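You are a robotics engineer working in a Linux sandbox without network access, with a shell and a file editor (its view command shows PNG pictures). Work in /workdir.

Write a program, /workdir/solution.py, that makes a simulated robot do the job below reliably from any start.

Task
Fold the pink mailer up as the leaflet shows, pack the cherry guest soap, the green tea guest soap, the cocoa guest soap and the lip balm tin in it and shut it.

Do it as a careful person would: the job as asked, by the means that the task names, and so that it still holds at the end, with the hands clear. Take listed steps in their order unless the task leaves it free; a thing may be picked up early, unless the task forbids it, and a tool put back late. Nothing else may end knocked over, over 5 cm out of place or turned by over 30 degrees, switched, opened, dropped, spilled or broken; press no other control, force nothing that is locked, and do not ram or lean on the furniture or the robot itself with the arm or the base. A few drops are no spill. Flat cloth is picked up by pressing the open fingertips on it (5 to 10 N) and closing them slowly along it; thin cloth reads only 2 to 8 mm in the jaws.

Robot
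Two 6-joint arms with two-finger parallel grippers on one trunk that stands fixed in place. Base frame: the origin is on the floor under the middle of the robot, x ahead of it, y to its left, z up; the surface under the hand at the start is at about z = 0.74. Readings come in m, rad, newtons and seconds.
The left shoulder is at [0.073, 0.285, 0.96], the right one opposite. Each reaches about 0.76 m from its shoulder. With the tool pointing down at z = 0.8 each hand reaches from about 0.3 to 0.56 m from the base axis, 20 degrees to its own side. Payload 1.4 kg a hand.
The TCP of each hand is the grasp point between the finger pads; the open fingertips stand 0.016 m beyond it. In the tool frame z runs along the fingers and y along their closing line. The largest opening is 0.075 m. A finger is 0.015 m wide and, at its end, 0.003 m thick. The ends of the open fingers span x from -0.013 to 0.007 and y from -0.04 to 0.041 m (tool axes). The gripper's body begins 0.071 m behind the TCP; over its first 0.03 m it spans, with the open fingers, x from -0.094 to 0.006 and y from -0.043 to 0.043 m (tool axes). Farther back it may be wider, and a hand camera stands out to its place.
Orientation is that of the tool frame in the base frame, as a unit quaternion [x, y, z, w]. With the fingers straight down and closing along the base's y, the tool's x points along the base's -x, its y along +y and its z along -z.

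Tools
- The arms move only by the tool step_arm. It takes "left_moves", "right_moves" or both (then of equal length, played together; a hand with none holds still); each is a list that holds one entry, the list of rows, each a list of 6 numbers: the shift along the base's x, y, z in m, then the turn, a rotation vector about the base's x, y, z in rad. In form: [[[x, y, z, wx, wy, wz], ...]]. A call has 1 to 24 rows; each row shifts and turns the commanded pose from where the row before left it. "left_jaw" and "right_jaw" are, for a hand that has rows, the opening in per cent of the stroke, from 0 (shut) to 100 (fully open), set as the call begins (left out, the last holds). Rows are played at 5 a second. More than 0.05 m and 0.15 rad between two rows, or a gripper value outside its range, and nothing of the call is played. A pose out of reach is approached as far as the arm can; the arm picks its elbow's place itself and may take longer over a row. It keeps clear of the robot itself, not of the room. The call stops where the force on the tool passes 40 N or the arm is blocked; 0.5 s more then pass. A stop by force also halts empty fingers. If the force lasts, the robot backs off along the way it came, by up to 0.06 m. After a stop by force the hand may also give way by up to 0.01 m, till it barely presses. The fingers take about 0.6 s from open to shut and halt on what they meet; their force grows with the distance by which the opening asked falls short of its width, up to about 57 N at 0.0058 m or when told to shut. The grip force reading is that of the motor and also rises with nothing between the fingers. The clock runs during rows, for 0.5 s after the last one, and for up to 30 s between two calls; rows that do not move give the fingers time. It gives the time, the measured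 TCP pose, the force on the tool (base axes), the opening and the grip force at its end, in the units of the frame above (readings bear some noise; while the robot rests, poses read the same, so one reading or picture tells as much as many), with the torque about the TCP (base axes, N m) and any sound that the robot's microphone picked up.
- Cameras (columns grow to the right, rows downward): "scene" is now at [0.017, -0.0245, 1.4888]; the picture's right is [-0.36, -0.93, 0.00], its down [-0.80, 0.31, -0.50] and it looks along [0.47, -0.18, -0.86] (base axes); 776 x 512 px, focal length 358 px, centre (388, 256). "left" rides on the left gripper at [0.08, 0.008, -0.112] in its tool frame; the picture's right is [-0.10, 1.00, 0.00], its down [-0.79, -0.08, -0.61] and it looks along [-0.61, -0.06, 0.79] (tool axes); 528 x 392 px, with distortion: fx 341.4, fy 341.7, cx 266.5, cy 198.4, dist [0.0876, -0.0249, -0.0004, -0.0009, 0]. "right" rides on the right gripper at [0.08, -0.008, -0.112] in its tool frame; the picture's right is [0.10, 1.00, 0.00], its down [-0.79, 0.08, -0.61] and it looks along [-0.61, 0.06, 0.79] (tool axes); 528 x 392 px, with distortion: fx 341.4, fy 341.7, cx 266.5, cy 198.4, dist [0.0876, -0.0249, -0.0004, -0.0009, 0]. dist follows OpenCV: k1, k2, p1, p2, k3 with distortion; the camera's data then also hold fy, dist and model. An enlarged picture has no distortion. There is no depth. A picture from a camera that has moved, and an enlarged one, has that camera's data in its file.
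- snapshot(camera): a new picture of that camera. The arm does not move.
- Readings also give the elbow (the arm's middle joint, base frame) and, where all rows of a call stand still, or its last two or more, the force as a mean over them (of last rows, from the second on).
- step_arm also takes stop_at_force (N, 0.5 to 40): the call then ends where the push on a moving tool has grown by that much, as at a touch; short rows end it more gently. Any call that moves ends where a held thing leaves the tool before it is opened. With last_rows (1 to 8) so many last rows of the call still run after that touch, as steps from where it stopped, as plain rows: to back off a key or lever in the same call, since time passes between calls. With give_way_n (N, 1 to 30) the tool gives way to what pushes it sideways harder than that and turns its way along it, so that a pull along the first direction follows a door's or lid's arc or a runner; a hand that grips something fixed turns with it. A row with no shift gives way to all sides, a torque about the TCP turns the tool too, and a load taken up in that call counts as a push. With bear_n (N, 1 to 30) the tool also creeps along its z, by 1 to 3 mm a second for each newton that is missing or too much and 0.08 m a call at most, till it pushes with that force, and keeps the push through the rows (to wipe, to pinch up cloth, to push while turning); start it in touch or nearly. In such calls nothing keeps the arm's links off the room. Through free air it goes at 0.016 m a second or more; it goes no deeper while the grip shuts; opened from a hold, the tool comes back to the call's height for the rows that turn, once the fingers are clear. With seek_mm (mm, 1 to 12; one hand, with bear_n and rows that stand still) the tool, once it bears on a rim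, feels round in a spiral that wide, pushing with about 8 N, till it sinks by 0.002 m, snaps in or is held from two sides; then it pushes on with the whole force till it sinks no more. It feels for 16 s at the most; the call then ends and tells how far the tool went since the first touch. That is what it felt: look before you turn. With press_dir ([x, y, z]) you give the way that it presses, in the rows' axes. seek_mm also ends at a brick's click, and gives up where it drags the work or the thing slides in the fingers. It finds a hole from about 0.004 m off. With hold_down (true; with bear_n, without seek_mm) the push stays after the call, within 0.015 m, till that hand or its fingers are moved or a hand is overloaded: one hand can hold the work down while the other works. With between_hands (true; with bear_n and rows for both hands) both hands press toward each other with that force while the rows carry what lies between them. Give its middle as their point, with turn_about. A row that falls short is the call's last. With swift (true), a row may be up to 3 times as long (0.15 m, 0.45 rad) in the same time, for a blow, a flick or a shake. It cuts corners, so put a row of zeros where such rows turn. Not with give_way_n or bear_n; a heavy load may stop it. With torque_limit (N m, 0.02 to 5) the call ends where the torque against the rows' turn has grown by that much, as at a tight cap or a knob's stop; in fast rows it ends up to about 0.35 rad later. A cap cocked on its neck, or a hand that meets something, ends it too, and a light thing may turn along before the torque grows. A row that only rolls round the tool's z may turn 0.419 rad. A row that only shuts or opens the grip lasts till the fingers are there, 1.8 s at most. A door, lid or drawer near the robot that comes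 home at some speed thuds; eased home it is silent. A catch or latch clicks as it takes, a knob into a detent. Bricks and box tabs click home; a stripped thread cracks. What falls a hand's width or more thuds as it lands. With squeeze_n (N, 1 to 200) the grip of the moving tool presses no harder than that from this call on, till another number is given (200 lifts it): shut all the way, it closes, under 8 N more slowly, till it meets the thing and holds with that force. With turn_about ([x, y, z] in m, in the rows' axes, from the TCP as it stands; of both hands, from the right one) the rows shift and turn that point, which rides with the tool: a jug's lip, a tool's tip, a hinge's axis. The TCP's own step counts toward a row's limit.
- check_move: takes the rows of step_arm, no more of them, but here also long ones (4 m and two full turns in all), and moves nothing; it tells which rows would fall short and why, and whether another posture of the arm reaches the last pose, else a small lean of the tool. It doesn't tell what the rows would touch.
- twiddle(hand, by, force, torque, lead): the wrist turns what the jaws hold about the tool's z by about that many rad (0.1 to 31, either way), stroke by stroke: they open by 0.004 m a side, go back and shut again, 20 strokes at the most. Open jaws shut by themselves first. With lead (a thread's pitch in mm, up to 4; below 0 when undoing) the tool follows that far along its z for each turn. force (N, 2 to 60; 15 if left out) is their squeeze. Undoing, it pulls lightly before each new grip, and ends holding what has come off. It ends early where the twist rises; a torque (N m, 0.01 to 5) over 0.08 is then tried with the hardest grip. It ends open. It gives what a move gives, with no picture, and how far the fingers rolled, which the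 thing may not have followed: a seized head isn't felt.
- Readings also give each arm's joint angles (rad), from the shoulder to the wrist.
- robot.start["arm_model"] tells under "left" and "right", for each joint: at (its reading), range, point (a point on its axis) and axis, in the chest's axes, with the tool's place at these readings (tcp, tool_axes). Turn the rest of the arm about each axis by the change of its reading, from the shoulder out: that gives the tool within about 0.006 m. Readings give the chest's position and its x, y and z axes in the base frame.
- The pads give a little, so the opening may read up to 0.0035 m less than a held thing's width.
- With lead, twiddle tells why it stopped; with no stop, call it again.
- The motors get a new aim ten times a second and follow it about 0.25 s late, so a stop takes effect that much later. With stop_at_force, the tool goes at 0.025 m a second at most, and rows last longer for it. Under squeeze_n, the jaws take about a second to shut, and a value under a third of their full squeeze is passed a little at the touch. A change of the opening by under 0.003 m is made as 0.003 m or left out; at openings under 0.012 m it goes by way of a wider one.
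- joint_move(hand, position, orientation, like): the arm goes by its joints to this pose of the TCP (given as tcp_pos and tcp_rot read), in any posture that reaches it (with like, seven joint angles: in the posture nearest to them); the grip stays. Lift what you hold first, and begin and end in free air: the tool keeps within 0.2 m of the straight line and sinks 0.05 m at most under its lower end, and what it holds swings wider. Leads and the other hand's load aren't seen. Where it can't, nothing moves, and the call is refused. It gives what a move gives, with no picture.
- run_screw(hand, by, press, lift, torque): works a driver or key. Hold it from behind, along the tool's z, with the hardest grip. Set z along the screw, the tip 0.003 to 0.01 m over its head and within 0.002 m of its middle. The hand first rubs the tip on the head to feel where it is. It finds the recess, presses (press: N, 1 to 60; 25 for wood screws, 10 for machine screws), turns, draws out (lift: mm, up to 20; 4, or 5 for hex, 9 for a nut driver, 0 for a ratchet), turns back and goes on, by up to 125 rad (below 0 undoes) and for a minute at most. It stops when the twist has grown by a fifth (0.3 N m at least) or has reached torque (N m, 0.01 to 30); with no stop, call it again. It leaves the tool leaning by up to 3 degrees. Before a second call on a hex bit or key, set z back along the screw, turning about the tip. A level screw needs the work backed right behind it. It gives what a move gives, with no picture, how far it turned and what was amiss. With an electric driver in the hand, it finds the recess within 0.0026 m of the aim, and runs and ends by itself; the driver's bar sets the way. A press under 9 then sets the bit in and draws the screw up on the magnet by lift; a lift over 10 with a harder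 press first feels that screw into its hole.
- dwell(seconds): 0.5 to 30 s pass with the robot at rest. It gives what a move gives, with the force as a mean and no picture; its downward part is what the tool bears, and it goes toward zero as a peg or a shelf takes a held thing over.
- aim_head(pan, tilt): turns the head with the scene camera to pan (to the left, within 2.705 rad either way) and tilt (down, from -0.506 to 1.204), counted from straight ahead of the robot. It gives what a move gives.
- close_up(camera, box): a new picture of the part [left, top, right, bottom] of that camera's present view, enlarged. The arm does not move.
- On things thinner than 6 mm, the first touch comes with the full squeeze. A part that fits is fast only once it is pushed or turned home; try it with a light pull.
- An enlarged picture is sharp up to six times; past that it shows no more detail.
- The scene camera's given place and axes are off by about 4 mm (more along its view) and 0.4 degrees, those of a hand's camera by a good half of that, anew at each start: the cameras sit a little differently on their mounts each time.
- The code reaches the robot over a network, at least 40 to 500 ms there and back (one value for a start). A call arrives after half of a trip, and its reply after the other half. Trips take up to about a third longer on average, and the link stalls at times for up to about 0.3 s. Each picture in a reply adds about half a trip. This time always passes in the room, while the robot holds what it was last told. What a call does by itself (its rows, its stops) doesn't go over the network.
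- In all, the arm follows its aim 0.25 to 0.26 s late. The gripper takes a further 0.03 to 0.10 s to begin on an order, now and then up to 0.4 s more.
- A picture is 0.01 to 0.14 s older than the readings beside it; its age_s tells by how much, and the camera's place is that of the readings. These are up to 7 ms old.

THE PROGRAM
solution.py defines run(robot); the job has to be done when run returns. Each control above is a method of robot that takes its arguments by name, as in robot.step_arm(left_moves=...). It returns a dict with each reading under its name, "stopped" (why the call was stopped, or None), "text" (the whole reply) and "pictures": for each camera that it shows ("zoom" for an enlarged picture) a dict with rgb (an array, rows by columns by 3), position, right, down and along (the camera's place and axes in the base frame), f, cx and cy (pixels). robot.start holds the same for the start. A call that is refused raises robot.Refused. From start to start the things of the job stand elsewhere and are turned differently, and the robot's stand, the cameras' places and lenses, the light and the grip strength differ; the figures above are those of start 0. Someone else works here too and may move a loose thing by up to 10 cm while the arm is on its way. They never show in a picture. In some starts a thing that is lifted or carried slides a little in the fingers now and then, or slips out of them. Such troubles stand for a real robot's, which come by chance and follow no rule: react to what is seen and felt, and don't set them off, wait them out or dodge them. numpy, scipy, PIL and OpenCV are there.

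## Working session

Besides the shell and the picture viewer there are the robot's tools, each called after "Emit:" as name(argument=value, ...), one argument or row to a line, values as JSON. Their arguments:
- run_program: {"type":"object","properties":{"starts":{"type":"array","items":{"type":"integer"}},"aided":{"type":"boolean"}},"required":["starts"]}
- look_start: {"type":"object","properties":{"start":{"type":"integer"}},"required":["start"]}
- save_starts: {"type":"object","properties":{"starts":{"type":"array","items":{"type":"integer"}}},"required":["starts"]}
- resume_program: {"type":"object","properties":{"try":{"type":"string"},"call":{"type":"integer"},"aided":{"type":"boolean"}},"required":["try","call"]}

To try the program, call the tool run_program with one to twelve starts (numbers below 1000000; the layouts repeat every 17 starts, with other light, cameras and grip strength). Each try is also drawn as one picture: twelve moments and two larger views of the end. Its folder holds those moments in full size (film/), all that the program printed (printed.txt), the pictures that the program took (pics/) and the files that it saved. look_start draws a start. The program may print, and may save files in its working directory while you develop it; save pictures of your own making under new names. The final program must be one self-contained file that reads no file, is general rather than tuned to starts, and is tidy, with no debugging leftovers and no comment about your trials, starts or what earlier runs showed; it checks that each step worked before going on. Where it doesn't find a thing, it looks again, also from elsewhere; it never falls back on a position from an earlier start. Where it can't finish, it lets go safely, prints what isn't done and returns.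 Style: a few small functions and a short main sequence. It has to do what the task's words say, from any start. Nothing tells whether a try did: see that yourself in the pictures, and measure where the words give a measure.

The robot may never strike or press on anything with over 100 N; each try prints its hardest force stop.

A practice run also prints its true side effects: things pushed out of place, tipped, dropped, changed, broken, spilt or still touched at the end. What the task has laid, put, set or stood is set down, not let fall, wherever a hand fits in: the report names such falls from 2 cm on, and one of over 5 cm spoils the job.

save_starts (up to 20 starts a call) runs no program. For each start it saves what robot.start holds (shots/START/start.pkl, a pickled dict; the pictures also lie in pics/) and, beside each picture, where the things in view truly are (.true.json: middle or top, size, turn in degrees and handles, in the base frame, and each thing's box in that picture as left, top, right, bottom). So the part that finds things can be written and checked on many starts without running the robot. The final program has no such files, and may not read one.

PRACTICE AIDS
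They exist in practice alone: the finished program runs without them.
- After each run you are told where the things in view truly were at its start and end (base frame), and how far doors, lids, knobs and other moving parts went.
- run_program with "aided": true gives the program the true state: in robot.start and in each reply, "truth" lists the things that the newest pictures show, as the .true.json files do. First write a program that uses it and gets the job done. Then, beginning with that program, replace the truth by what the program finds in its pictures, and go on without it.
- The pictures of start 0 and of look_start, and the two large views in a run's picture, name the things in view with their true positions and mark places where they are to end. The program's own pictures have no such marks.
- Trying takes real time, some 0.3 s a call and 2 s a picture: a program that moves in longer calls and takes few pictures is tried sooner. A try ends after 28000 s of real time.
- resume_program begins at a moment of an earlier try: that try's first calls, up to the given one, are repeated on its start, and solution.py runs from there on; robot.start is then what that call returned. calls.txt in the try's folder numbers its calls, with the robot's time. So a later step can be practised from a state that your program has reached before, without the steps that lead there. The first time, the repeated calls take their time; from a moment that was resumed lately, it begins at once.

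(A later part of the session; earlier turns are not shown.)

```bash
cd /workdir && f(){ grep -v LAG | cut -c1-${1:-150} | sed 's/close_box\///;s/fold_side\///;s/stand_walls\///;s/pack_goods\///'; }; echo "## 14"; awk '/^=== .* fold_wing/{p=1} p' runs/142_start14/log.txt | f 170 | grep -v 'sweep\|choose'; echo "## 7"; awk '/^=== .* shut_lid/{n++} n>=1&&n<=2' runs/142_start7/log.txt | f 110 | head -60
```

```text
## 14
=== 386 fold_wing right t=557 real=1360
389 track  298/0.85 moved [4 -2 0] err [ 1.7  1.7 -0.4]  
390 fold_wing/push_round r[32 67 125]P[4 -8 -3] B=90 rw=135 T=4
391 fold_wing/push_round r[32 67 125]P[4 -7 -3] 
RETRY Trouble: the right_wing does not fold. attempt close_box fold_wing push_round require
=== 391 TROUBLE t=569 real=1402
393 let_go/withdraw r[28 69 123]P[1 -3 -1] rw=131
394 let_go/withdraw r[22 70 120]P[2 -4 -1]w39.9/0 rw=150
395 let_go/withdraw r[14 74 184]P[2 -4 -1]w40.0/0 rw=86
396 park/travel r[-28 293 184]P[2 0 5]w40.0/0 rw=83
397 clear_hands/press_down l[55 -23 224]P[1 -1 -12]w1.9/59 
=== 397 take_stock t=576 real=1426
400 track  400/0.76 moved [-1 1 -0] err [0.8 2.4 0.5] rw65(83) L3(1) T4(4) lw3(1) 
402 hold_tuck l[60 -23 224]P[1 -1 -9]w1.9/59 
=== 402 fold_wing right t=580 real=1442
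405 track  270/0.71 moved [0 -2 -0] err [1.  0.8 0.5] rw65(83) 
406 fold_wing/push_round r[34 66 127]P[3 -6 -4] rw=135
407 fold_wing/push_round r[35 65 127]P[3 -6 -4] 
408 fold_wing/push_round r[11 118 173]P[3 -4 -1] rw=83
411 track  353/0.75 moved [1 2 -0] err [1.6 2.7 0.5] rw82(83) 
412 let_go/withdraw l[60 -25 228]P[0 -1 -1]w1.9/59 
413 let_go/withdraw l[61 -24 228]P[1 -1 -1]w40.0/0 T=1
414 let_go/withdraw l[58 21 242]P[-1 2 2]w40.0/0 
420 track  323/0.72 moved [-0 -1 0] err [1.6 1.9 0.8]  
421 hold_tuck/take r[59 -22 225]P[-0 -1 -0]w45.1/0 
422 hold_tuck/take r[59 -22 223]P[-0 -1 1]w2.1/59 T=7 cherr[415 -25 752 85 0] lip b[343 -116 752 19 0]
423 hold_tuck r[59 -22 222]P[-1 1 -5]w2.1/60 
=== 423 fold_wing left t=613 real=1512
426 track  251/0.70 moved [1 -3 0] err [ 1.2 -0.5 -0.2]  
427 fold_wing/push_round l[37 65 127]P[3 -3 -0] T=5 lw=148
428 fold_wing/push_round l[37 65 127]P[3 -3 -0] L=2
429 fold_wing/push_round l[24 146 169]P[-2 1 -0] lw=86
432 track  428/0.74 moved [-1 -1 -0] err [-0.1 -1.7 -0.3] lw84(86) 
434 hold_tuck r[54 -25 222]P[-0 0 -7]w2.1/59 
=== 434 fold_tuck right t=632 real=1576
435 fold_tuck r[17 -24 188]P[7 -2 -8]w2.1/60 L=6 T=83
436 fold_tuck r[17 -24 188]P[7 -2 -8]w2.1/60 
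437 fold_tuck r[32 -24 210]P[5 -2 -7]w2.1/59 L=3 T=50
438 let_go/withdraw r[29 -25 211]P[4 -1 -4]w2.1/59 
439 let_go/withdraw r[28 -24 210]P[6 -2 -5]w40.0/0 L=1 T=46
440 let_go/withdraw r[-17 -10 238]P[5 -2 -5]w40.0/0 
=== 440 shut_lid right t=644 real=1611
445 track  338/0.73 moved [1 3 -1] err [ 1.5  0.2 -0. ]  
446 shut_lid r[46 7 232]P[2 -1 -5]w46.0/0 L=-1 T=55
447 shut_lid r[38 7 203]P[2 -1 -6]w54.1/0 T=87
448 shut_lid r[29 6 178]P[1 -1 -6]w43.2/0 L=2 T=109
449 shut_lid r[23 5 175]P[1 -1 -12]w40.4/2 L=4
450 shut_lid r[12 6 170]P[1 -1 -17]w40.5/2 L=10 T=112
451 shut_lid r[-18 5 126]P[1 -0 -7]w40.2/0 L=0 T=78
452 shut_lid r[-34 3 102]P[2 0 -4]w37.2/0 T=65
453 shut_lid r[-41 4 93]P[2 -0 -4]w34.2/0 
454 shut_lid r[-49 4 87]P[2 -0 -4]w34.2/0 
455 shut_lid r[-50 7 72]P[1 0 -4]w39.1/0 
456 shut_lid r[-65 4 87]P[-0 -0 -1]w60.1/0 
457 shut_lid r[-71 4 71]P[-0 -0 -2]w60.1/0 
458 shut_lid r[-76 5 52]P[-0 -0 -4]w60.1/0 
459 shut_lid r[-88 10 34]P[-0 -0 -3]w60.1/0 
460 shut_lid r[-89 10 33]P[-0 -0 -3]w60.1/0 
461 shut_lid/withdraw r[-95 15 93]P[-0 -1 3]w60.1/0  lip b[339 -116 752 18 0]
464 track  257/0.60 moved [-2 -1 0] err [ 0.7 -1.   0.3] rw90(83) L87(0) T90(65) 
LEFT [] {'right_outer': 90, 'right_top': 91, 'right_inner': 89, 'right_back_ear': 90, 'right_front_ear': 90, 'back': 90, 'front': 89, 'right_wing': 83, 'left_front_ear': 
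=== 466 END t=680 real=1663
## 7
=== 436 shut_lid right t=686 real=1641
440 track  335/0.92 moved [4 6 1] err [ 0.7  0.2 -0.4]  
441 shut_lid r[51 -1 232]P[2 0 -3]w46.0/0 
442 shut_lid r[48 -2 207]P[1 0 -5]w54.1/0 L=6 T=72
443 shut_lid r[34 -2 184]P[1 0 -5]w43.0/0 L=10 T=104
444 shut_lid r[8 -2 165]P[2 0 -6]w43.0/0 L=24 T=108
445 shut_lid r[-12 -0 144]P[2 0 -5]w43.0/0 L=33 lw=86
446 shut_lid r[-23 -0 129]P[1 0 -3]w43.0/2 rw=88 L=42 lw=88
447 shut_lid r[-37 0 107]P[2 0 -3]w40.3/2 L=58 T=102
448 shut_lid r[-39 1 101]P[1 -0 -3]w36.8/3 L=63 T=98 M[396 -47 -8 0]
449 shut_lid r[-39 0 104]P[0 0 0]w32.4/4 F=91 T=99 STOP stopped in row 2 (right hand): the held thin
450 shut_lid l[-151 376 187]P[0 0 3] r[-40 0 102]P[2 -0 -7]w32.4/4 
451 shut_lid r[-47 1 77]P[1 0 -3]w39.8/0 L=79 T=62 M[400 -48 -8 0] cherr[429 -3 752 263 0] green[378
452 shut_lid r[-55 -0 94]P[-1 0 -1]w59.8/1 L=69
453 shut_lid r[-62 -1 78]P[-1 -0 -3]w59.8/0 L=79
454 shut_lid r[-64 -1 66]P[-1 0 -7]w59.8/1 rw=89 L=86 lw=89 T=53
455 shut_lid r[-65 -2 63]P[-2 0 -15]w59.8/1 T=43
456 shut_lid r[-65 -2 63]P[-2 0 -15]w59.8/2 T=41
457 shut_lid/withdraw r[-65 2 125]P[-1 -1 4]w59.8/0 L=58 T=49
460 track  219/0.62 moved [7 -2 1] err [-0.2 -0.   0.3] L59(58) T90(49) 
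RETRY Trouble: the lid does not stay shut. attempt close_box shut_lid require
=== 460 TROUBLE t=722 real=1735
=== 463 take_stock t=727 real=1740
466 track  334/0.77 moved [-1 -1 -0] err [-0.7 -0.8 -0. ] rw90(88) L58(58) lw90(88) T45(49) 
=== 467 shut_lid right t=732 real=1746
471 track  134/0.86 moved [0 0 -0] err [-0.3 -0.3 -0.1]  
472 shut_lid r[-57 -3 131]P[1 0 -1]w53.6/0 
473 shut_lid r[-49 3 101]P[1 0 -1]w62.8/0 L=63 T=68
474 shut_lid r[-38 4 92]P[1 0 -0]w51.7/1 L=69 M[413 -52 -8 0] cherr[442 -7 752 263 0] green[391 -40 
475 shut_lid r[-38 5 89]P[1 0 -1]w54.7/0 L=70
476 shut_lid r[-38 5 89]P[1 0 -1]w54.7/1 
477 shut_lid r[-39 3 89]P[2 -0 -1]w49.9/0 
478 shut_lid r[-41 4 86]P[-0 -0 2]w43.7/0 L=74
479 shut_lid r[-43 4 87]P[-1 -0 2]w36.8/0 T=66 M[415 -52 -8 0]
480 shut_lid r[-44 4 85]P[-0 -0 -0]w32.9/0 L=76
481 shut_lid r[-46 5 76]P[0 0 -2]w38.9/0 L=80 T=62
482 shut_lid r[-58 -0 93]P[-1 0 0]w59.8/0 L=72
483 shut_lid r[-63 -2 78]P[-0 0 -4]w59.8/0 L=80
484 shut_lid r[-65 -2 66]P[-0 0 -8]w60.0/0 L=86 T=53
485 shut_lid r[-66 -2 63]P[-1 0 -16]w60.0/1 T=41
486 shut_lid r[-66 -2 63]P[-1 0 -16]w60.0/1 T=40
487 shut_lid/withdraw r[-64 1 126]P[-1 -1 3]w59.8/0 L=58 T=49
490 track  233/0.63 moved [15 -4 0] err [-0.  -0.2  0.3] L59(58) T90(49) 
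RETRY Trouble: the lid does not stay shut. attempt close_box shut_lid require
=== 490 TROUBLE t=765 real=1831
=== 493 take_stock t=770 real=1835
496 track  324/0.75 moved [-0 -1 -0] err [-0.3 -0.7  0. ] rw90(88) L58(58) lw89(88) T45(49) 
```

```bash
cd /workdir && f(){ grep -v LAG | cut -c1-${1:-150} | sed 's/close_box\///;s/fold_side\///;s/stand_walls\///;s/pack_goods\///'; }; for s in 0 1 10 11 15; do echo "## $s"; awk '/^=== .* shut_lid/{n++} n==1' runs/142_start$s/log.txt | grep ' shut_lid .\[' | sed 's/ cherr.*//;s/ cocoa.*//;s/ green.*//;s/ lip b.*//;s/ STOP.*//;s/^[0-9]* close_box\/shut_lid //;s/w[0-9.]*\/[0-9]*//' | head -11 | tr '\n' '|'; echo; done; echo "## 16";  awk '/^=== .* fold_wing/{p=1} /^=== .* shut_lid/{if(++n==2)exit} p' runs/142_start16/log.txt | f 130 | grep -v 'choose'
```

```text
## 0

## 1

## 10

## 11

## 15

## 16
=== 405 fold_wing right t=696 real=1735
   sweep r 50>-100 50>-100 50>-100 50>-100 50>-100 50>-100 50>-100 50>-100 50>-100 60>-100 60>-100 60>-100 [26 179 79 10 32]
408 track  224/0.89 moved [1 -0 -0] err [-1.1  1.1 -0.3]  
409 fold_wing/push_round r[35 65 125]P[0 -1 0] rw=143
410 fold_wing/push_round r[35 65 125]P[0 -0 0] 
411 fold_wing/push_round r[34 142 175]P[-1 3 1] rw=83
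414 track  240/0.91 moved [0 -1 -0] err [-1.1 -0.1 -0.3] rw83(83) 
415 let_go/withdraw l[52 -23 215]P[-1 2 0]w2.1/55 
   STOPPED l q[36 35 74 31 -50 -52] aim[36 36 72 33 -49 -52] ['left hand out of reach, approached as far as the arm can', "left jo
   CHECK every row is in reach
417 let_go/withdraw l[53 -23 216]P[0 0 0]w40.0/0 T=1 STOP left hand out of reach, approached as far as the arm can
RETRY Trouble: left hand out of reach, approached as far as the arm can. attempt close_box let_go withdraw go play require
=== 417 TROUBLE t=717 real=1815
419 let_go/withdraw l[53 -23 216]P[-0 0 0]w40.0/0 
420 let_go/withdraw l[52 -23 216]P[0 -0 -0]w40.0/0 
421 let_go/withdraw l[46 -21 265]P[-5 8 4]w40.0/0 
=== 423 take_stock t=726 real=1827
426 track  352/0.86 moved [-0 -1 -0] err [-1.1 -1.2  0.7] lw-2(1) L0(1) rw84(83) T4(2) 
431 track  258/0.88 moved [0 0 0] err [-0.7 -0.9  0.8]  
432 hold_tuck/take r[59 -23 231]P[2 -2 -7]w45.5/0 
433 hold_tuck/take r[58 -23 231]P[2 -2 -7]w2.1/55 L=1 T=7 M[392 -71 -15 0]
434 hold_tuck r[53 -22 229]P[1 -0 -10]w2.0/55 L=3 T=4
=== 434 fold_wing left t=740 real=1849
   sweep l 50>-80 50>-80 50>-80 50>-80 50>-80 50>-80 50>-80 50>-80 50>-80 60>-80 60>-80 60>-80 [31 214 80 11 45]
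437 track  247/0.89 moved [2 -0 -1] err [-0.9 -1.3  0.1]  
438 fold_wing/push_round l[32 72 105]P[-3 -1 0] B=91 lw=-21 T=2
439 fold_wing/push_round l[32 72 105]P[-3 -1 0] 
440 fold_wing/push_round l[16 143 152]P[-4 4 3] lw=-3
443 track  261/0.81 moved [0 0 -0] err [-0.7 -0.1 -0. ] lw36(-3) T7(2) 
   sweep l 60>-60 60>-60 60>-60 60>-60 60>-60 60>-60 60>-60 60>-60 60>-60 60>-60 60>-60 60>-60 [35 163 90 12 37]
446 track  209/0.78 moved [0 -1 -0] err [-0.6 -0.7 -0.2] lw36(-3) T7(2) 
447 fold_wing/push_round l[31 63 114]P[-1 -1 -3] lw=-13
448 fold_wing/push_round l[31 63 114]P[-1 -1 -2] 
449 fold_wing/push_round l[-0 136 149]P[-5 4 -0] lw=-3
452 track  246/0.71 moved [-1 0 1] err [-1.5 -0.3  0.6] lw46(-3) T7(2) 
   sweep l 60>-60 60>-60 60>-60 60>-60 60>-60 60>-60 60>-60 60>-60 60>-60 60>-60 60>-60 60>-60 [25 161 89 11 34]
455 track  226/0.78 moved [1 0 -1] err [-0.3 -0.1  0. ] lw47(-3) T7(2) 
456 fold_wing/push_round l[39 59 116]P[-1 -0 -3] lw=-11
457 fold_wing/push_round l[39 59 116]P[-1 -0 -3] 
458 fold_wing/push_round l[-3 129 149]P[-4 4 -0] lw=-3
461 track  242/0.72 moved [-1 -0 1] err [-1.5 -0.3  0.7] lw48(-3) 
RETRY Trouble: the left wing does not stay in. attempt close_box fold_wing
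=== 461 TROUBLE t=791 real=2054
464 clear_hands/press_down r[43 -22 228]P[2 -1 -15]w2.0/55 L=6
=== 464 take_stock t=796 real=2070
467 track  374/0.85 moved [1 -1 -1] err [-0.7 -1.   0. ] lw-4(-3) L6(6) rw84(83) T3(1) 
469 hold_tuck r[46 -22 229]P[2 -1 -11]w2.0/55 
=== 469 fold_wing left t=802 real=2093
   sweep l 50>-80 50>-80 50>-80 50>-80 50>-80 50>-80 50>-80 50>-80 50>-80 60>-80 60>-80 60>-80 [30 216 81 11 45]
472 track  236/0.87 moved [0 0 -0] err [-0.4 -1.  -0.1] T7(1) 
473 fold_wing/push_round l[33 70 112]P[-2 -1 -0] lw=-29
474 fold_wing/push_round l[34 70 112]P[-2 -1 -0] 
475 fold_wing/push_round l[16 143 153]P[-4 4 3] lw=-10
478 track  270/0.68 moved [-0 1 0] err [-0.5 -0.3  0. ] lw79(-10) T7(1) 
480 hold_tuck r[40 -22 229]P[2 -1 -13]w2.0/55 
=== 480 fold_tuck right t=823 real=2174
481 fold_tuck r[6 -20 186]P[1 -1 -1]w2.0/55 T=85
482 fold_tuck r[6 -20 186]P[1 -1 -1]w2.1/55 
483 fold_tuck r[19 -25 213]P[1 -1 -1]w2.0/54 T=48 M[398 -68 -15 0] cherr[443 -28 752 252 0] green[383 -52 752 248 0] coc
484 let_go/withdraw r[19 -25 213]P[1 -1 -0]w2.0/55 
485 let_go/withdraw r[18 -25 213]P[2 -1 -1]w40.0/0 L=1
486 let_go/withdraw r[-22 -7 242]P[-1 -0 2]w40.0/0 
=== 486 shut_lid right t=836 real=2217
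490 track  245/0.73 moved [4 4 0] err [-1.  -0.1  0.5] lw79(-10) 
491 shut_lid r[51 0 234]P[4 -0 -5]w46.0/0 
492 shut_lid r[46 -1 209]P[3 -0 -8]w54.0/0 L=6 T=62
493 shut_lid r[32 -1 184]P[3 -0 -6]w42.9/0 L=11 T=97
494 shut_lid r[11 -1 164]P[3 -0 -8]w39.8/0 L=22 T=110
495 shut_lid r[-4 0 146]P[3 -0 -7]w40.3/2 L=28 T=114
496 shut_lid r[-18 0 129]P[2 -0 -6]w37.2/2 L=40 rw=87 T=115
497 shut_lid r[-32 1 111]P[3 -0 -5]w37.8/3 L=54 T=109
498 shut_lid r[-35 0 103]P[0 0 0]w33.5/4 lw=-15 L=60 T=112 STOP stopped in row 2 (right hand): the held thing left the t
499 shut_lid l[-191 377 186]P[0 0 3] r[-36 1 98]P[1 -0 -3]w33.5/4 lw=-17 L=63 T=110
500 shut_lid r[-40 0 93]P[0 -0 -2]w33.7/4 lw=-20 L=66 T=108
501 shut_lid r[-42 1 83]P[0 0 -4]w38.7/0 lw=-24 L=72 T=102
502 shut_lid r[-59 1 92]P[-1 0 1]w59.8/0 lw=-22 L=70
503 shut_lid r[-64 -1 80]P[-0 0 -4]w59.8/0 lw=-26 L=76 rw=89 T=100
504 shut_lid r[-67 -0 61]P[-1 0 -4]w59.8/1 L=88 T=91
505 shut_lid r[-68 -0 59]P[-2 0 -13]w60.1/1 
506 shut_lid r[-67 -0 59]P[-2 0 -13]w60.1/1 
507 shut_lid/withdraw r[-67 4 122]P[-1 -1 3]w59.8/0 lw=-33
510 track  301/0.58 300/0.58 moved [2 -1 -0] err [-0.4 -0.7  0.4] lw90(-33) L41(89) 
RETRY Trouble: the lid does not stay shut. attempt close_box shut_lid require
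=== 510 TROUBLE t=873 real=2297
=== 513 take_stock t=878 real=2301
516 track  296/0.81 moved [-1 -1 0] err [-1.4 -1.3  0.5] lw38(-33) L82(89) rw90(89) T90(91) 
```

```bash
cd /workdir; wc -l src/*.py; cat src/a_math.py src/b_arm.py src/c_card.py src/d_eye.py
```

```text
  102 src/a_math.py
  134 src/b_arm.py
   60 src/c_card.py
  156 src/d_eye.py
  279 src/e_rig.py
  172 src/f_sight.py
  165 src/g_moves.py
  171 src/h_walls.py
  192 src/i_sides.py
  131 src/j_goods.py
  107 src/k_lid.py
  111 src/z_main.py
 1780 total
import re
from collections import namedtuple

import cv2
import numpy as np
from scipy.optimize import least_squares
from scipy.spatial.transform import Rotation

X, Y, Z = np.eye(3)
ZERO = np.zeros(3)
SIDE = {"left": 1, "right": -1}
OTHER = {"left": "right", "right": "left"}
TABLE = 740.0


def spin(v):
    return cv2.Rodrigues(np.asarray(v, float))[0]


def rot(axis, degrees):
    return spin(np.asarray(axis, float) / np.linalg.norm(axis) * np.radians(degrees))


def turns(axis, angle):
    """Rotation matrices about a coordinate axis, for an array of angles in rad."""
    R = np.zeros(np.shape(angle) + (3, 3))
    i, j = (axis + 1) % 3, (axis + 2) % 3
    R[..., axis, axis] = 1
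    R[..., i, i] = R[..., j, j] = np.cos(angle)
    R[..., j, i] = np.sin(angle)
    R[..., i, j] = -R[..., j, i]
    return R


def pose(p, R=np.eye(3)):
    T = np.zeros(np.broadcast_shapes(np.shape(p)[:-1], np.shape(R)[:-2]) + (4, 4))
    T[..., :3, :3], T[..., :3, 3], T[..., 3, 3] = R, p, 1
    return T


def inv(T):
    return pose(-T[:3, :3].T @ T[:3, 3], T[:3, :3].T)


def apply(T, p):
    shift = T[..., None, :3, 3] if T.ndim > 2 else T[:3, 3]
    return np.asarray(p, float) @ np.swapaxes(T[..., :3, :3], -1, -2) + shift


def about(point, R):
    """The turn R about a point."""
    return pose(point - R @ np.asarray(point, float), R)


def gap(A, B):
    """The shift and the rotation vector that lead from one pose to another."""
    return np.r_[B[:3, 3] - A[:3, 3], Rotation.from_matrix(B[:3, :3] @ A[:3, :3].T).as_rotvec()]


def norm(v):
    return np.linalg.norm(v, axis=-1)


def unit(v):
    return v / np.maximum(norm(v), 1e-9)[..., None]


def nudge(x):
    """The pose for a shift and a rotation vector."""
    return pose(x[:3], spin(x[3:6]))


def slide(x, y, degrees):
    """Poses for shifts along the table and turns about the vertical."""
    return pose(np.stack(np.broadcast_arrays(x, y, 0.0), -1), turns(2, np.radians(degrees)))


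def grid(*axes):
    return np.stack(np.meshgrid(*axes, indexing="ij"), -1).reshape(-1, len(axes))


def between(A, B, count):
    """So many poses on the straight way from A, the last of them B."""
    d = gap(A, B)
    return np.array([pose(A[:3, 3] + f * d[:3], spin(f * d[3:]) @ A[:3, :3]) for f in np.linspace(0, 1, count + 1)[1:]])


def azimuth(v):
    return np.degrees(np.arctan2(v[..., 1], v[..., 0]))


def ramp(x, low, high):
    return np.clip((x - low) / (high - low), 0, 1)


class Trouble(Exception):
    pass


def require(condition, complaint):
    if not condition:
        raise Trouble(complaint)


# The arms. The working point of a hand is the middle between its fingertips.
DOWN = np.diag([-1.0, 1.0, -1.0])
UPPER, FORE, CRANK, WRIST = 263.93, 245.0, 60.06, 74.73
TIP, TCP = np.array([44.0, 0.0, 181.56]), pose([0, 0, -16.0])
LOW = np.array([-2.583, -1.536, 0.5, -1.536, -1.536, -2.059])
HIGH = np.array([3.019, 2.059, 3.054, 1.536, 1.536, 2.059])
STIFFNESS = np.array([80, 80, 80, 10, 10, 10]) * 1000.0
FRICTION = np.radians([0.3, 0.8, 0.5, 0.5, 0.4, 0.3])
SHELF = np.array([[-1000, -440, 795], [162, 440, 860]])

# Spheres that cover an arm: link (6 hand, 3 wrist, 2 forearm), x, y, z, radius, and whether it rides on a finger.
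# Those with a y have a twin on the other side.
BALLS = [(6, 0, 1, -5, 5, 1), (6, -1, 2, -15, 7, 1), (6, -4, 2, -26, 9, 1), (6, -17, 2, -26, 6, 1), (6, -3, 3, -42, 9, 1),
         (6, -16, 3, -42, 9, 1), (6, -30, 3, -40, 7, 1), (6, -4, 6, -60, 11, 1), (6, -24, 6, -60, 11, 1),
         (6, -46, 6, -58, 10, 1), (6, -6, 10, -80, 13, 1), (6, -35, 10, -78, 13, 1), (6, -62, 10, -76, 13, 1),
         (6, -85, 12, -79, 13, 1), (6, -10, 30, -100, 15, 0), (6, -44, 30, -100, 15, 0), (6, -82, 30, -101, 15, 0),
         (6, -10, 0, -100, 15, 0), (6, -84, 0, -111, 20, 0), (6, -44, 0, -134, 31, 0), (6, -45, 0, -177, 33, 0),
         (6, 84, 0, -137, 20, 0), (6, 45, 0, -140, 10, 0), (6, 10, 0, -140, 10, 0),
         (3, -73, 0, 78, 30, 0), (3, -71, 0, 51, 30, 0), (3, -5, 0, 4, 49, 0),
         (2, -60, 0, 195, 38, 0), (2, -60, 0, 135, 37, 0), (2, -60, 0, 75, 40, 0)]
BALLS = np.array(BALLS + [(k, x, -y, z, r, -f) for k, x, y, z, r, f in BALLS if y], float)
RADII = BALLS[:, 4]
AT_TIP = (BALLS[:, 0] == 6) & (BALLS[:, 3] > -30)


def shoulder(hand):
    return np.array([60.0, 300.0 * SIDE[hand], 960.0])


def chain(hand, q):
    """The frames of the six joints and of the fingertips, for an array of joint angles."""
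    s = SIDE[hand]
    steps = ((shoulder(hand), 2, -s), (20 * X, 1, 1), (UPPER * Z, 1, 1), ([-CRANK, 0, FORE], 1, 1),
             (WRIST * Z, 0, -s), (0 * Z, 2, -s))
    frames = [np.eye(4)]
    for k, (link, axis, sign) in enumerate(steps):
        frames.append(frames[-1] @ pose(link, turns(axis, sign * q[..., k])))
    return frames[1:] + [frames[-1] @ pose(TIP)]


def joints(hand, T):
    """The joint angles for an array of fingertip poses; out of reach, the elbow's angle falls under its range."""
    s, R = SIDE[hand], T[..., :3, :3]
    w = T[..., :3, 3] - R @ TIP - shoulder(hand)
    yaw = np.arctan2(w[..., 1], w[..., 0])
    R = turns(2, -yaw) @ R
    pitch = np.arctan2(R[..., 0, 2], R[..., 2, 2]) % (2 * np.pi)
    R = turns(1, -pitch) @ R
    r, z = norm(w[..., :2]) - 20 - WRIST * np.sin(pitch), w[..., 2] - WRIST * np.cos(pitch)
    fore = np.hypot(FORE, CRANK)
    c = (r * r + z * z - UPPER ** 2 - fore ** 2) / (2 * UPPER * fore)
    bend = np.arccos(np.clip(c, -1, 1))
    q2 = np.arctan2(r, z) - np.arctan2(fore * np.sin(bend), UPPER + fore * np.cos(bend))
    q3 = bend + np.arctan2(CRANK, FORE) - np.maximum(c - 1, 0) * 10
    return np.stack([-s * yaw, q2, q3, pitch - q2 - q3, -s * np.arctan2(-R[..., 1, 2], R[..., 2, 2]),
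                     -s * np.arctan2(-R[..., 0, 1], R[..., 0, 0])], -1)


def jacobian(hand, q, point=ZERO):
    """How a point of the hand shifts (three columns) and the hand turns (three more) with each joint."""
    frames, s = np.stack(chain(hand, q), -3), SIDE[hand]
    axes = (frames[..., :6, :3, :3] @ np.array([-s * Z, Y, Y, Y, -s * X, -s * Z])[..., None])[..., 0]
    levers = frames[..., 6:, :3, :] @ [*point, 1] - frames[..., :6, :3, 3]
    return np.concatenate([np.cross(axes, levers), axes], -1)


def spheres(hand, q, opening):
    frames, local = chain(hand, q), BALLS[:, 1:4] + np.outer(BALLS[:, 5], Y) * opening / 2
    centres = np.zeros(q.shape[:-1] + (len(BALLS), 3), np.float32)
    for k in (2, 3, 6):
        on = BALLS[:, 0] == k
        centres[..., on, :] = local[on] @ np.swapaxes(frames[k][..., :3, :3], -1, -2) + frames[k][..., None, :3, 3]
    return centres


def shelf_gap(centres):
    to_shelf = norm(np.maximum(0, np.maximum(SHELF[0] - centres, centres - SHELF[1])))
    return (np.minimum(to_shelf, norm(abs(centres) - shoulder("left")) - 62) - RADII).min(-1)


def arm_gap(a, b):
    d = (a * a).sum(-1)[..., :, None] + (b * b).sum(-1)[..., None, :] - 2 * a @ np.swapaxes(b, -1, -2)
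    return (np.sqrt(np.maximum(d, 0)) - RADII[:, None] - RADII).min((-1, -2))


class Arm:
    """One arm: its joints as read and as commanded, and the errors between what is read and what is true."""

    def __init__(self, name, reply):
        self.name, self.errors = name, np.zeros(17)
        self.read(reply)
        self.aim = self.q
        self.mount = TCP @ inv(self.tcp) @ camera_pose(reply["pictures"][name])

    def read(self, reply):
        R = Rotation.from_quat(reply[self.name + "_tcp_rot"]).as_matrix()
        self.tcp = pose(np.array(reply[self.name + "_tcp_pos"]) * 1000, R)
        self.q = joints(self.name, self.tcp @ inv(TCP))
        self.opening, self.squeeze = max(reply[self.name + "_width"] * 1000, 0), reply[self.name + "_finger_force"]

    def stand(self, errors=None):
        e = self.errors if errors is None else errors
        return pose(e[12:15]) @ about(shoulder(self.name), spin([e[15], e[16], 0]))

    def tip(self, q=None, errors=None):
        e = self.errors if errors is None else errors
        return self.stand(e) @ chain(self.name, (self.q if q is None else q) + e[:6])[6]

    def camera(self, q=None, errors=None):
        return self.tip(q, errors) @ self.mount @ nudge((self.errors if errors is None else errors)[6:12])

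    def solve(self, T):
        return joints(self.name, inv(self.stand()) @ T) - self.errors[:6]

    def balls(self, q, opening):
        return apply(self.stand(), spheres(self.name, q + self.errors[:6], opening))

    def body(self):
        """Spheres (rows of centre and radius) around the whole arm as it stands."""
        frames = chain(self.name, self.q)
        upper = np.linspace(frames[1][:3, 3], frames[2][:3, 3], 7)
        return np.r_[np.c_[self.balls(self.q, self.opening), RADII], np.c_[upper, np.full(7, 45)]]

    def leaning(self, q, force, point=ZERO, torque=ZERO, most=0.15):
        """The command that makes the soft joints rest at q while the hand pushes with this force, or as hard as it may."""
        lag = jacobian(self.name, q, point) @ np.r_[force, torque] / STIFFNESS
        return q + lag / np.maximum(abs(lag).max(-1, keepdims=True) / most, 1)

    def push(self):
        """The force with which the fingertips push, from how far the joints trail their command."""
        J = jacobian(self.name, self.q)[:, :3]
        return np.linalg.lstsq(J / (STIFFNESS * FRICTION)[:, None], (self.aim - self.q) / FRICTION, rcond=None)[0]


# The mailer as a flat drawing: x toward the lid, y to the left, from the middle of its floor.
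# A panel is given by its parent, a point on its crease, the axis about which it folds up, and its outline.
CARD = 3.0
EAR = [(67.3, 100), (67.3, 156.8), (70.5, 160), (109.8, 160), (122.7, 137), (125.5, 100)]
PANELS = {
    "base": (None, None, None, [(-64, -103.2), (-64, 103.2), (64, 103.2), (64, -103.2)]),
    "front": ("base", (-64, 0), Y, [(-64, -101.3), (-127, -101.3), (-127, -10.3), (-121.5, -9), (-118, -5.5), (-116.5, 0),
                                    (-118, 5.5), (-121.5, 9), (-127, 10.3), (-127, 101.3), (-64, 101.3)]),
    "back": ("base", (64, 0), -Y, [(64, -101.3), (64, 101.3), (127.3, 101.3), (127.3, -101.3)]),
    "lid": ("back", (127.3, 0), -Y, [(127.3, -93.7), (127.3, 93.7), (252, 93.7), (252, -93.7)]),
    "tuck": ("lid", (251, 0), -Y, [(251, -88.3), (251, 88.3), (288, 88.3), (296, 86.7), (303, 82), (307.8, 75), (309.5, 67),
                                   (309.5, -67), (307.8, -75), (303, -82), (296, -86.7), (288, -88.3)]),
}
for _h, _s in SIDE.items():
    for _name, _parent, _v, _shape in (
            ("front_ear", "front", 99.8, [(-u, v) for u, v in EAR]),
            ("back_ear", "back", 99.8, EAR),
            ("outer", "base", 103.2, [(-64.2, 103.2), (-65.3, 110), (-65.3, 167.6), (65.3, 167.6), (65.3, 110), (64.2, 103.2)]),
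            ("top", _h + "_outer", 166.4, [(-61.3, 166.4), (-61.2, 173.1), (61.2, 173.1), (61.3, 166.4)]),
            ("inner", _h + "_top", 173.1, [(-61.2, 173.1), (-58.2, 234.5), (58.2, 234.5), (61.2, 173.1)]),
            ("wing", "lid", 91.4, [(129.8, 91.4), (131, 102), (135.5, 111), (143, 120), (153, 129), (166, 138), (182, 147),
                                   (226.2, 147), (246, 91.4)])):
        PANELS[f"{_h}_{_name}"] = (_parent, (0, _s * _v), _s * X, [(u, _s * v) for u, v in _shape])


def frames(M, angles):
    """Where each panel's part of the flat drawing lies, with the creases at these angles and the floor at M;
    but for a lift of the floor, a swing about its back crease and a roll about a side crease."""
    lift, swing, roll = (angles.get(name, 0.0) for name in ("lift", "swing", "roll"))
    M = M @ pose(lift * Z) @ about([64, 0, CARD / 2], rot(Y, swing)) @ about([0, -103 * np.sign(roll), 0], rot(X, roll))
    out = {}
    for name, (parent, at, axis, _) in PANELS.items():
        out[name] = out[parent] @ about([*at, CARD / 2], rot(axis, angles.get(name, 0.0))) if parent else M
    return out


def hull(outline, tolerance):
    return cv2.approxPolyDP(cv2.convexHull(np.float32(outline), clockwise=False), tolerance, True)[:, 0].astype(float)


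def prism(outline, low, high, tolerance=2.0):
    """The bounding planes (rows of normal and offset) of a convex prism: at least eight sides, then its two faces."""
    corners = hull(outline, tolerance)
    d = np.roll(corners, -1, 0) - corners
    n = np.c_[d[:, 1], -d[:, 0]] / norm(d)[:, None]
    sides = np.c_[n, np.zeros(len(n)), -(n @ np.array(outline).T).max(1)]
    return np.r_[sides[np.arange(max(len(n), 8)) % len(n)], [[0, 0, -1, low], [0, 0, 1, -high]]]


PRISMS = {name: prism(panel[3], 0, CARD) for name, panel in PANELS.items()}


def solid_gap(centres, radii, planes):
    """The least distance between the spheres and the prisms."""
    planes = np.float32(planes).transpose(1, 0, 2)
    d = planes[..., :3] @ np.float32(centres).reshape(-1, 3).T + planes[..., 3:]
    d = np.hypot(np.maximum(d[:8].max(0), 0), np.maximum(d[8:].max(0), 0)).min(0)
    return (d.reshape(centres.shape[:-1]) - radii).min(-1)


class Shape:
    """A thing made of flat convex parts: their planes, which of these show its colour, and points along their edges."""

    def __init__(self, outlines, height, creases=None):
        self.planes, self.coloured, rows = [], [], []
        for k, outline in enumerate(outlines):
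            planes = prism(outline, 0, height, 0.2)
            folds = [(abs(planes @ [*at, 0, 1]) < 2) & (abs(planes[:, :3] @ axis) < 0.01)
                     for at, axis in creases[k]] if creases else [True]
            self.planes.append(planes)
            self.coloured.append(np.any(folds, 0) | (planes[:, 2] != 0))
            corners = hull(outline, 0.2)
            for a, b in zip(corners, np.roll(corners, -1, 0)):
                count = int(norm(b - a) / (7 if creases else 3)) + 1
                rows += [(k, *a + (b - a) * (i + 0.5) / count, z, *unit(b - a), 0) for i in range(count) for z in (0, height)]
        rows = np.array(rows)
        self.owner, self.points, self.tangents = rows[:, 0].astype(int), rows[:, 1:4], rows[:, 4:]

    def edges(self, parts):
        R = parts[self.owner, :3, :3]
        return np.einsum("nij,nj->ni", R, self.points) + parts[self.owner, :3, 3], np.einsum("nij,nj->ni", R, self.tangents)

    def cast(self, parts, rays):
        """For rays from the origin: how many times their length they go to meet the thing, and whether it shows its colour."""
        depth, coloured = np.full(len(rays), np.inf), np.zeros(len(rays), bool)
        for planes, faces, T in zip(self.planes, self.coloured, parts):
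            planes = np.float32(planes @ inv(T))
            slope = planes[:, :3] @ np.float32(rays.T) + 1e-9
            t = -planes[:, 3:] / slope
            entry = np.where(slope < 0, t, 0)
            near = entry.max(0)
            hit = (near < np.where(slope > 0, t, np.inf).min(0)) & (near < depth)
            depth[hit], coloured[hit] = near[hit], faces[entry[:, hit].argmax(0)]
        return depth, coloured


MAILER = Shape([panel[3] for panel in PANELS.values()], CARD,
               [[(at, axis) for other, (parent, at, axis, _) in PANELS.items() if parent and name in (other, parent)]
                for name in PANELS])


def panels(M, angles):
    return np.array(list(frames(M, angles).values()))


def camera_pose(picture):
    u, _, vt = np.linalg.svd(np.array([picture["right"], picture["down"], picture["along"]], float).T)
    return pose(np.array(picture["position"]) * 1000, u @ vt)


class View:
    """A picture without distortion, its camera's place C, its colours, and where the robot is not in the way."""

    def __init__(self, picture, C, balls):
        self.picture, self.C, self.balls = picture, C, balls
        self.f, self.centre = picture["f"], np.array([picture["cx"], picture["cy"]])
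        logs = np.log(cv2.GaussianBlur(np.float32(picture["rgb"]), (0, 0), 0.8) + 10)
        red, blue = logs[..., 0] - logs[..., 1], logs[..., 2] - logs[..., 1]
        wood = (red > 0.08) & (red < 0.45) & (blue < -0.2) & (red + blue > -0.3)
        usual = np.median(np.r_[np.c_[red[wood], blue[wood], logs[..., 1][wood]][::17], [(0.21, -0.35, 5)]], 0)
        self.red, self.blue, self.light = red - float(usual[0] - 0.21), blue - float(usual[1] + 0.35), logs[..., 1] - float(usual[2])
        self.pink = ramp(self.red + self.blue, -0.05, 0.29) * ramp(self.red - self.blue, -0.05, 0.05)
        self.wood = np.float32((abs(self.red - 0.23) < 0.12) & (self.blue < -0.23) & (abs(self.red + self.blue + 0.14) < 0.13))
        dark = np.uint8((self.light < -0.45) & (self.red < 0.16) & (self.red + self.blue < 0.15))
        size = int(np.clip(4 * self.f * C[2, 2] / (TABLE - C[2, 3]), 0, 60)) + 3
        dark, hidden = cv2.morphologyEx(dark, cv2.MORPH_OPEN, np.ones((size, size))), np.zeros_like(dark)
        for centre, radius in zip(apply(inv(C), balls[:, :3]), balls[:, 3]):
            if centre[2] > radius + 0.5 * norm(centre[:2]):
                cv2.circle(hidden, np.int32(self.pixels(centre)), int(self.f * radius * norm(centre) / centre[2] ** 2), 1, -1)
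        self.free, self.clear = (np.float32(1 - cv2.dilate(mask, np.ones((7, 7)))) for mask in (hidden, hidden | dark))

    def pixels(self, points):
        return points[..., :2] / np.maximum(points[..., 2:], 1) * self.f + self.centre

    def sample(self, image, points):
        """The image's values where these points (rows by columns, in the camera's frame) show; zero outside."""
        return cv2.remap(image, np.float32(self.pixels(points) - 0.5), None, cv2.INTER_LINEAR)

    def cover(self, M, angles):
        """The part of the picture that the mailer covers."""
        mask = np.zeros(self.pink.shape, np.uint8)
        for name, T in frames(inv(self.C) @ M, angles).items():
            corners = apply(T, [(*corner, CARD / 2) for corner in PANELS[name][3]])
            if corners[:, 2].min() > 20:
                cv2.fillPoly(mask, [np.int32(self.pixels(corners))], 1)
        return mask

    def match(self, shape, image, parts, reach):
        """Looks for the edges of the thing's colour near where they should be, with the parts given in the camera's frame.
        Returns the edge points found, the planes of sight through their finds, and how many should have been seen."""
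        points, along = shape.edges(parts)
        mask = self.clear if shape is MAILER else self.free
        seen = np.flatnonzero(self.sample(mask, points[None])[0] > 0.99)
        across = unit(np.cross(points[seen], along[seen]))
        (near, left), (far, right) = (shape.cast(parts, points[seen] + s * across) for s in (-0.4, 0.4))
        keep = (left != right) & (np.minimum(near, far) > 1 - 5 / norm(points[seen]))
        seen, across = seen[keep], (across * np.where(left, 1, -1)[:, None])[keep]
        if len(seen) < 10:
            return seen[:0], across[:0], 0
        s = np.arange(-30, 31) * max(reach / 20, 0.5 * np.median(points[seen, 2]) / self.f, 0.3)
        line = points[seen, None] + across[:, None] * s[:, None]
        values, clear, s = self.sample(image, line), self.sample(mask, line) > 0.99, s[3:-3]
        fall = (values[:, :-6] - values[:, 6:]) * (clear[:, :-6] & clear[:, 6:])
        best = np.argmax(fall * np.exp(-0.5 * (s / reach) ** 2), 1)
        peak = fall[np.arange(len(best)), best]
        weight = np.maximum(fall - 0.5 * peak[:, None], 1e-9) * (abs(np.arange(len(s)) - best[:, None]) < 6)
        offset = weight @ s / weight.sum(1)
        good = (peak > 0.4) & (abs(offset) < 2 * reach)
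        sight = unit(np.cross(points[seen] + across * offset[:, None], along[seen]))
        return seen[good], sight[good], len(seen)


def fit(shape, views, images, place, spread, reaches):
    """The numbers x for which the thing's parts, at place(x), lie on the edges in the pictures; x is expected within spread.
    Also returns the covariance of x, how many edge points fit, and their share of those that should be seen."""
    x, spread = np.zeros(len(spread)), np.array(spread, float)
    for reach in reaches:
        found = [view.match(shape, image, inv(view.C) @ place(x), reach) for view, image in zip(views, images)]

        def misfit(x):
            points = shape.edges(place(x))[0]
            return np.concatenate([(apply(inv(view.C), points[k]) * sight).sum(1) for view, (k, sight, _) in zip(views, found)])

        r, step = misfit(x), 0 * x
        J = np.array([(misfit(x + d) - r) / d.sum() for d in np.diag(spread / 1000)]).T
        for softness in (2, 1, 0.5, 0.35, 0.3):
            weighted = J.T / (1 + ((r + J @ step) / (reach * softness)) ** 2) / reach ** 2
            covariance = np.linalg.inv(weighted @ J + np.diag(spread ** -2))
            step = -covariance @ (weighted @ r + x / spread ** 2)
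        x += step
    count = (abs(r + J @ step) < 0.75 * reaches[-1]).sum()
    return x, covariance, count, count / max(sum(f[2] for f in found), 1)


def seek(score, M, reach, turn, step, turn_step):
    """The place along the table near M with the best score, by grids that grow finer."""
    for _ in range(3):
        shifts = np.arange(-(reach // step), reach // step + 1) * step
        places = M @ slide(*grid(shifts, shifts, np.arange(-(turn // turn_step), turn // turn_step + 1) * turn_step).T)
        scores = np.concatenate([score(np.float32(places[i:i + 2000])) for i in range(0, len(places), 2000)])
        M, reach, turn, step, turn_step = places[scores.argmax()], step, min(turn, turn_step), step / 2.5, turn_step / 2.5
    return M, scores.max()


def seek_mailer(views, M, angles, reach, turn):
    """The place near M where the mailer covers what is pink and leaves the wood around it bare."""
    marks = []
    for view in views:
        rays = apply(inv(view.C) @ M, grid(np.arange(-190, 380, 22), np.arange(-286, 287, 22), [0]))
        depth = MAILER.cast(inv(view.C) @ panels(M, angles), rays)[0]
        marks.append((apply(inv(M) @ view.C, rays * np.minimum(depth, 1)[:, None]), np.where(depth < 2, 1, -1),
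                      (np.float32(view.pink > 0.7) * (view.red < 0.5) - view.wood) * view.clear))
    return seek(lambda places: sum(view.sample(image, apply(inv(view.C) @ places, points)) @ signs
                                   for view, (points, signs, image) in zip(views, marks)), M, reach, turn, 25, 10)
```

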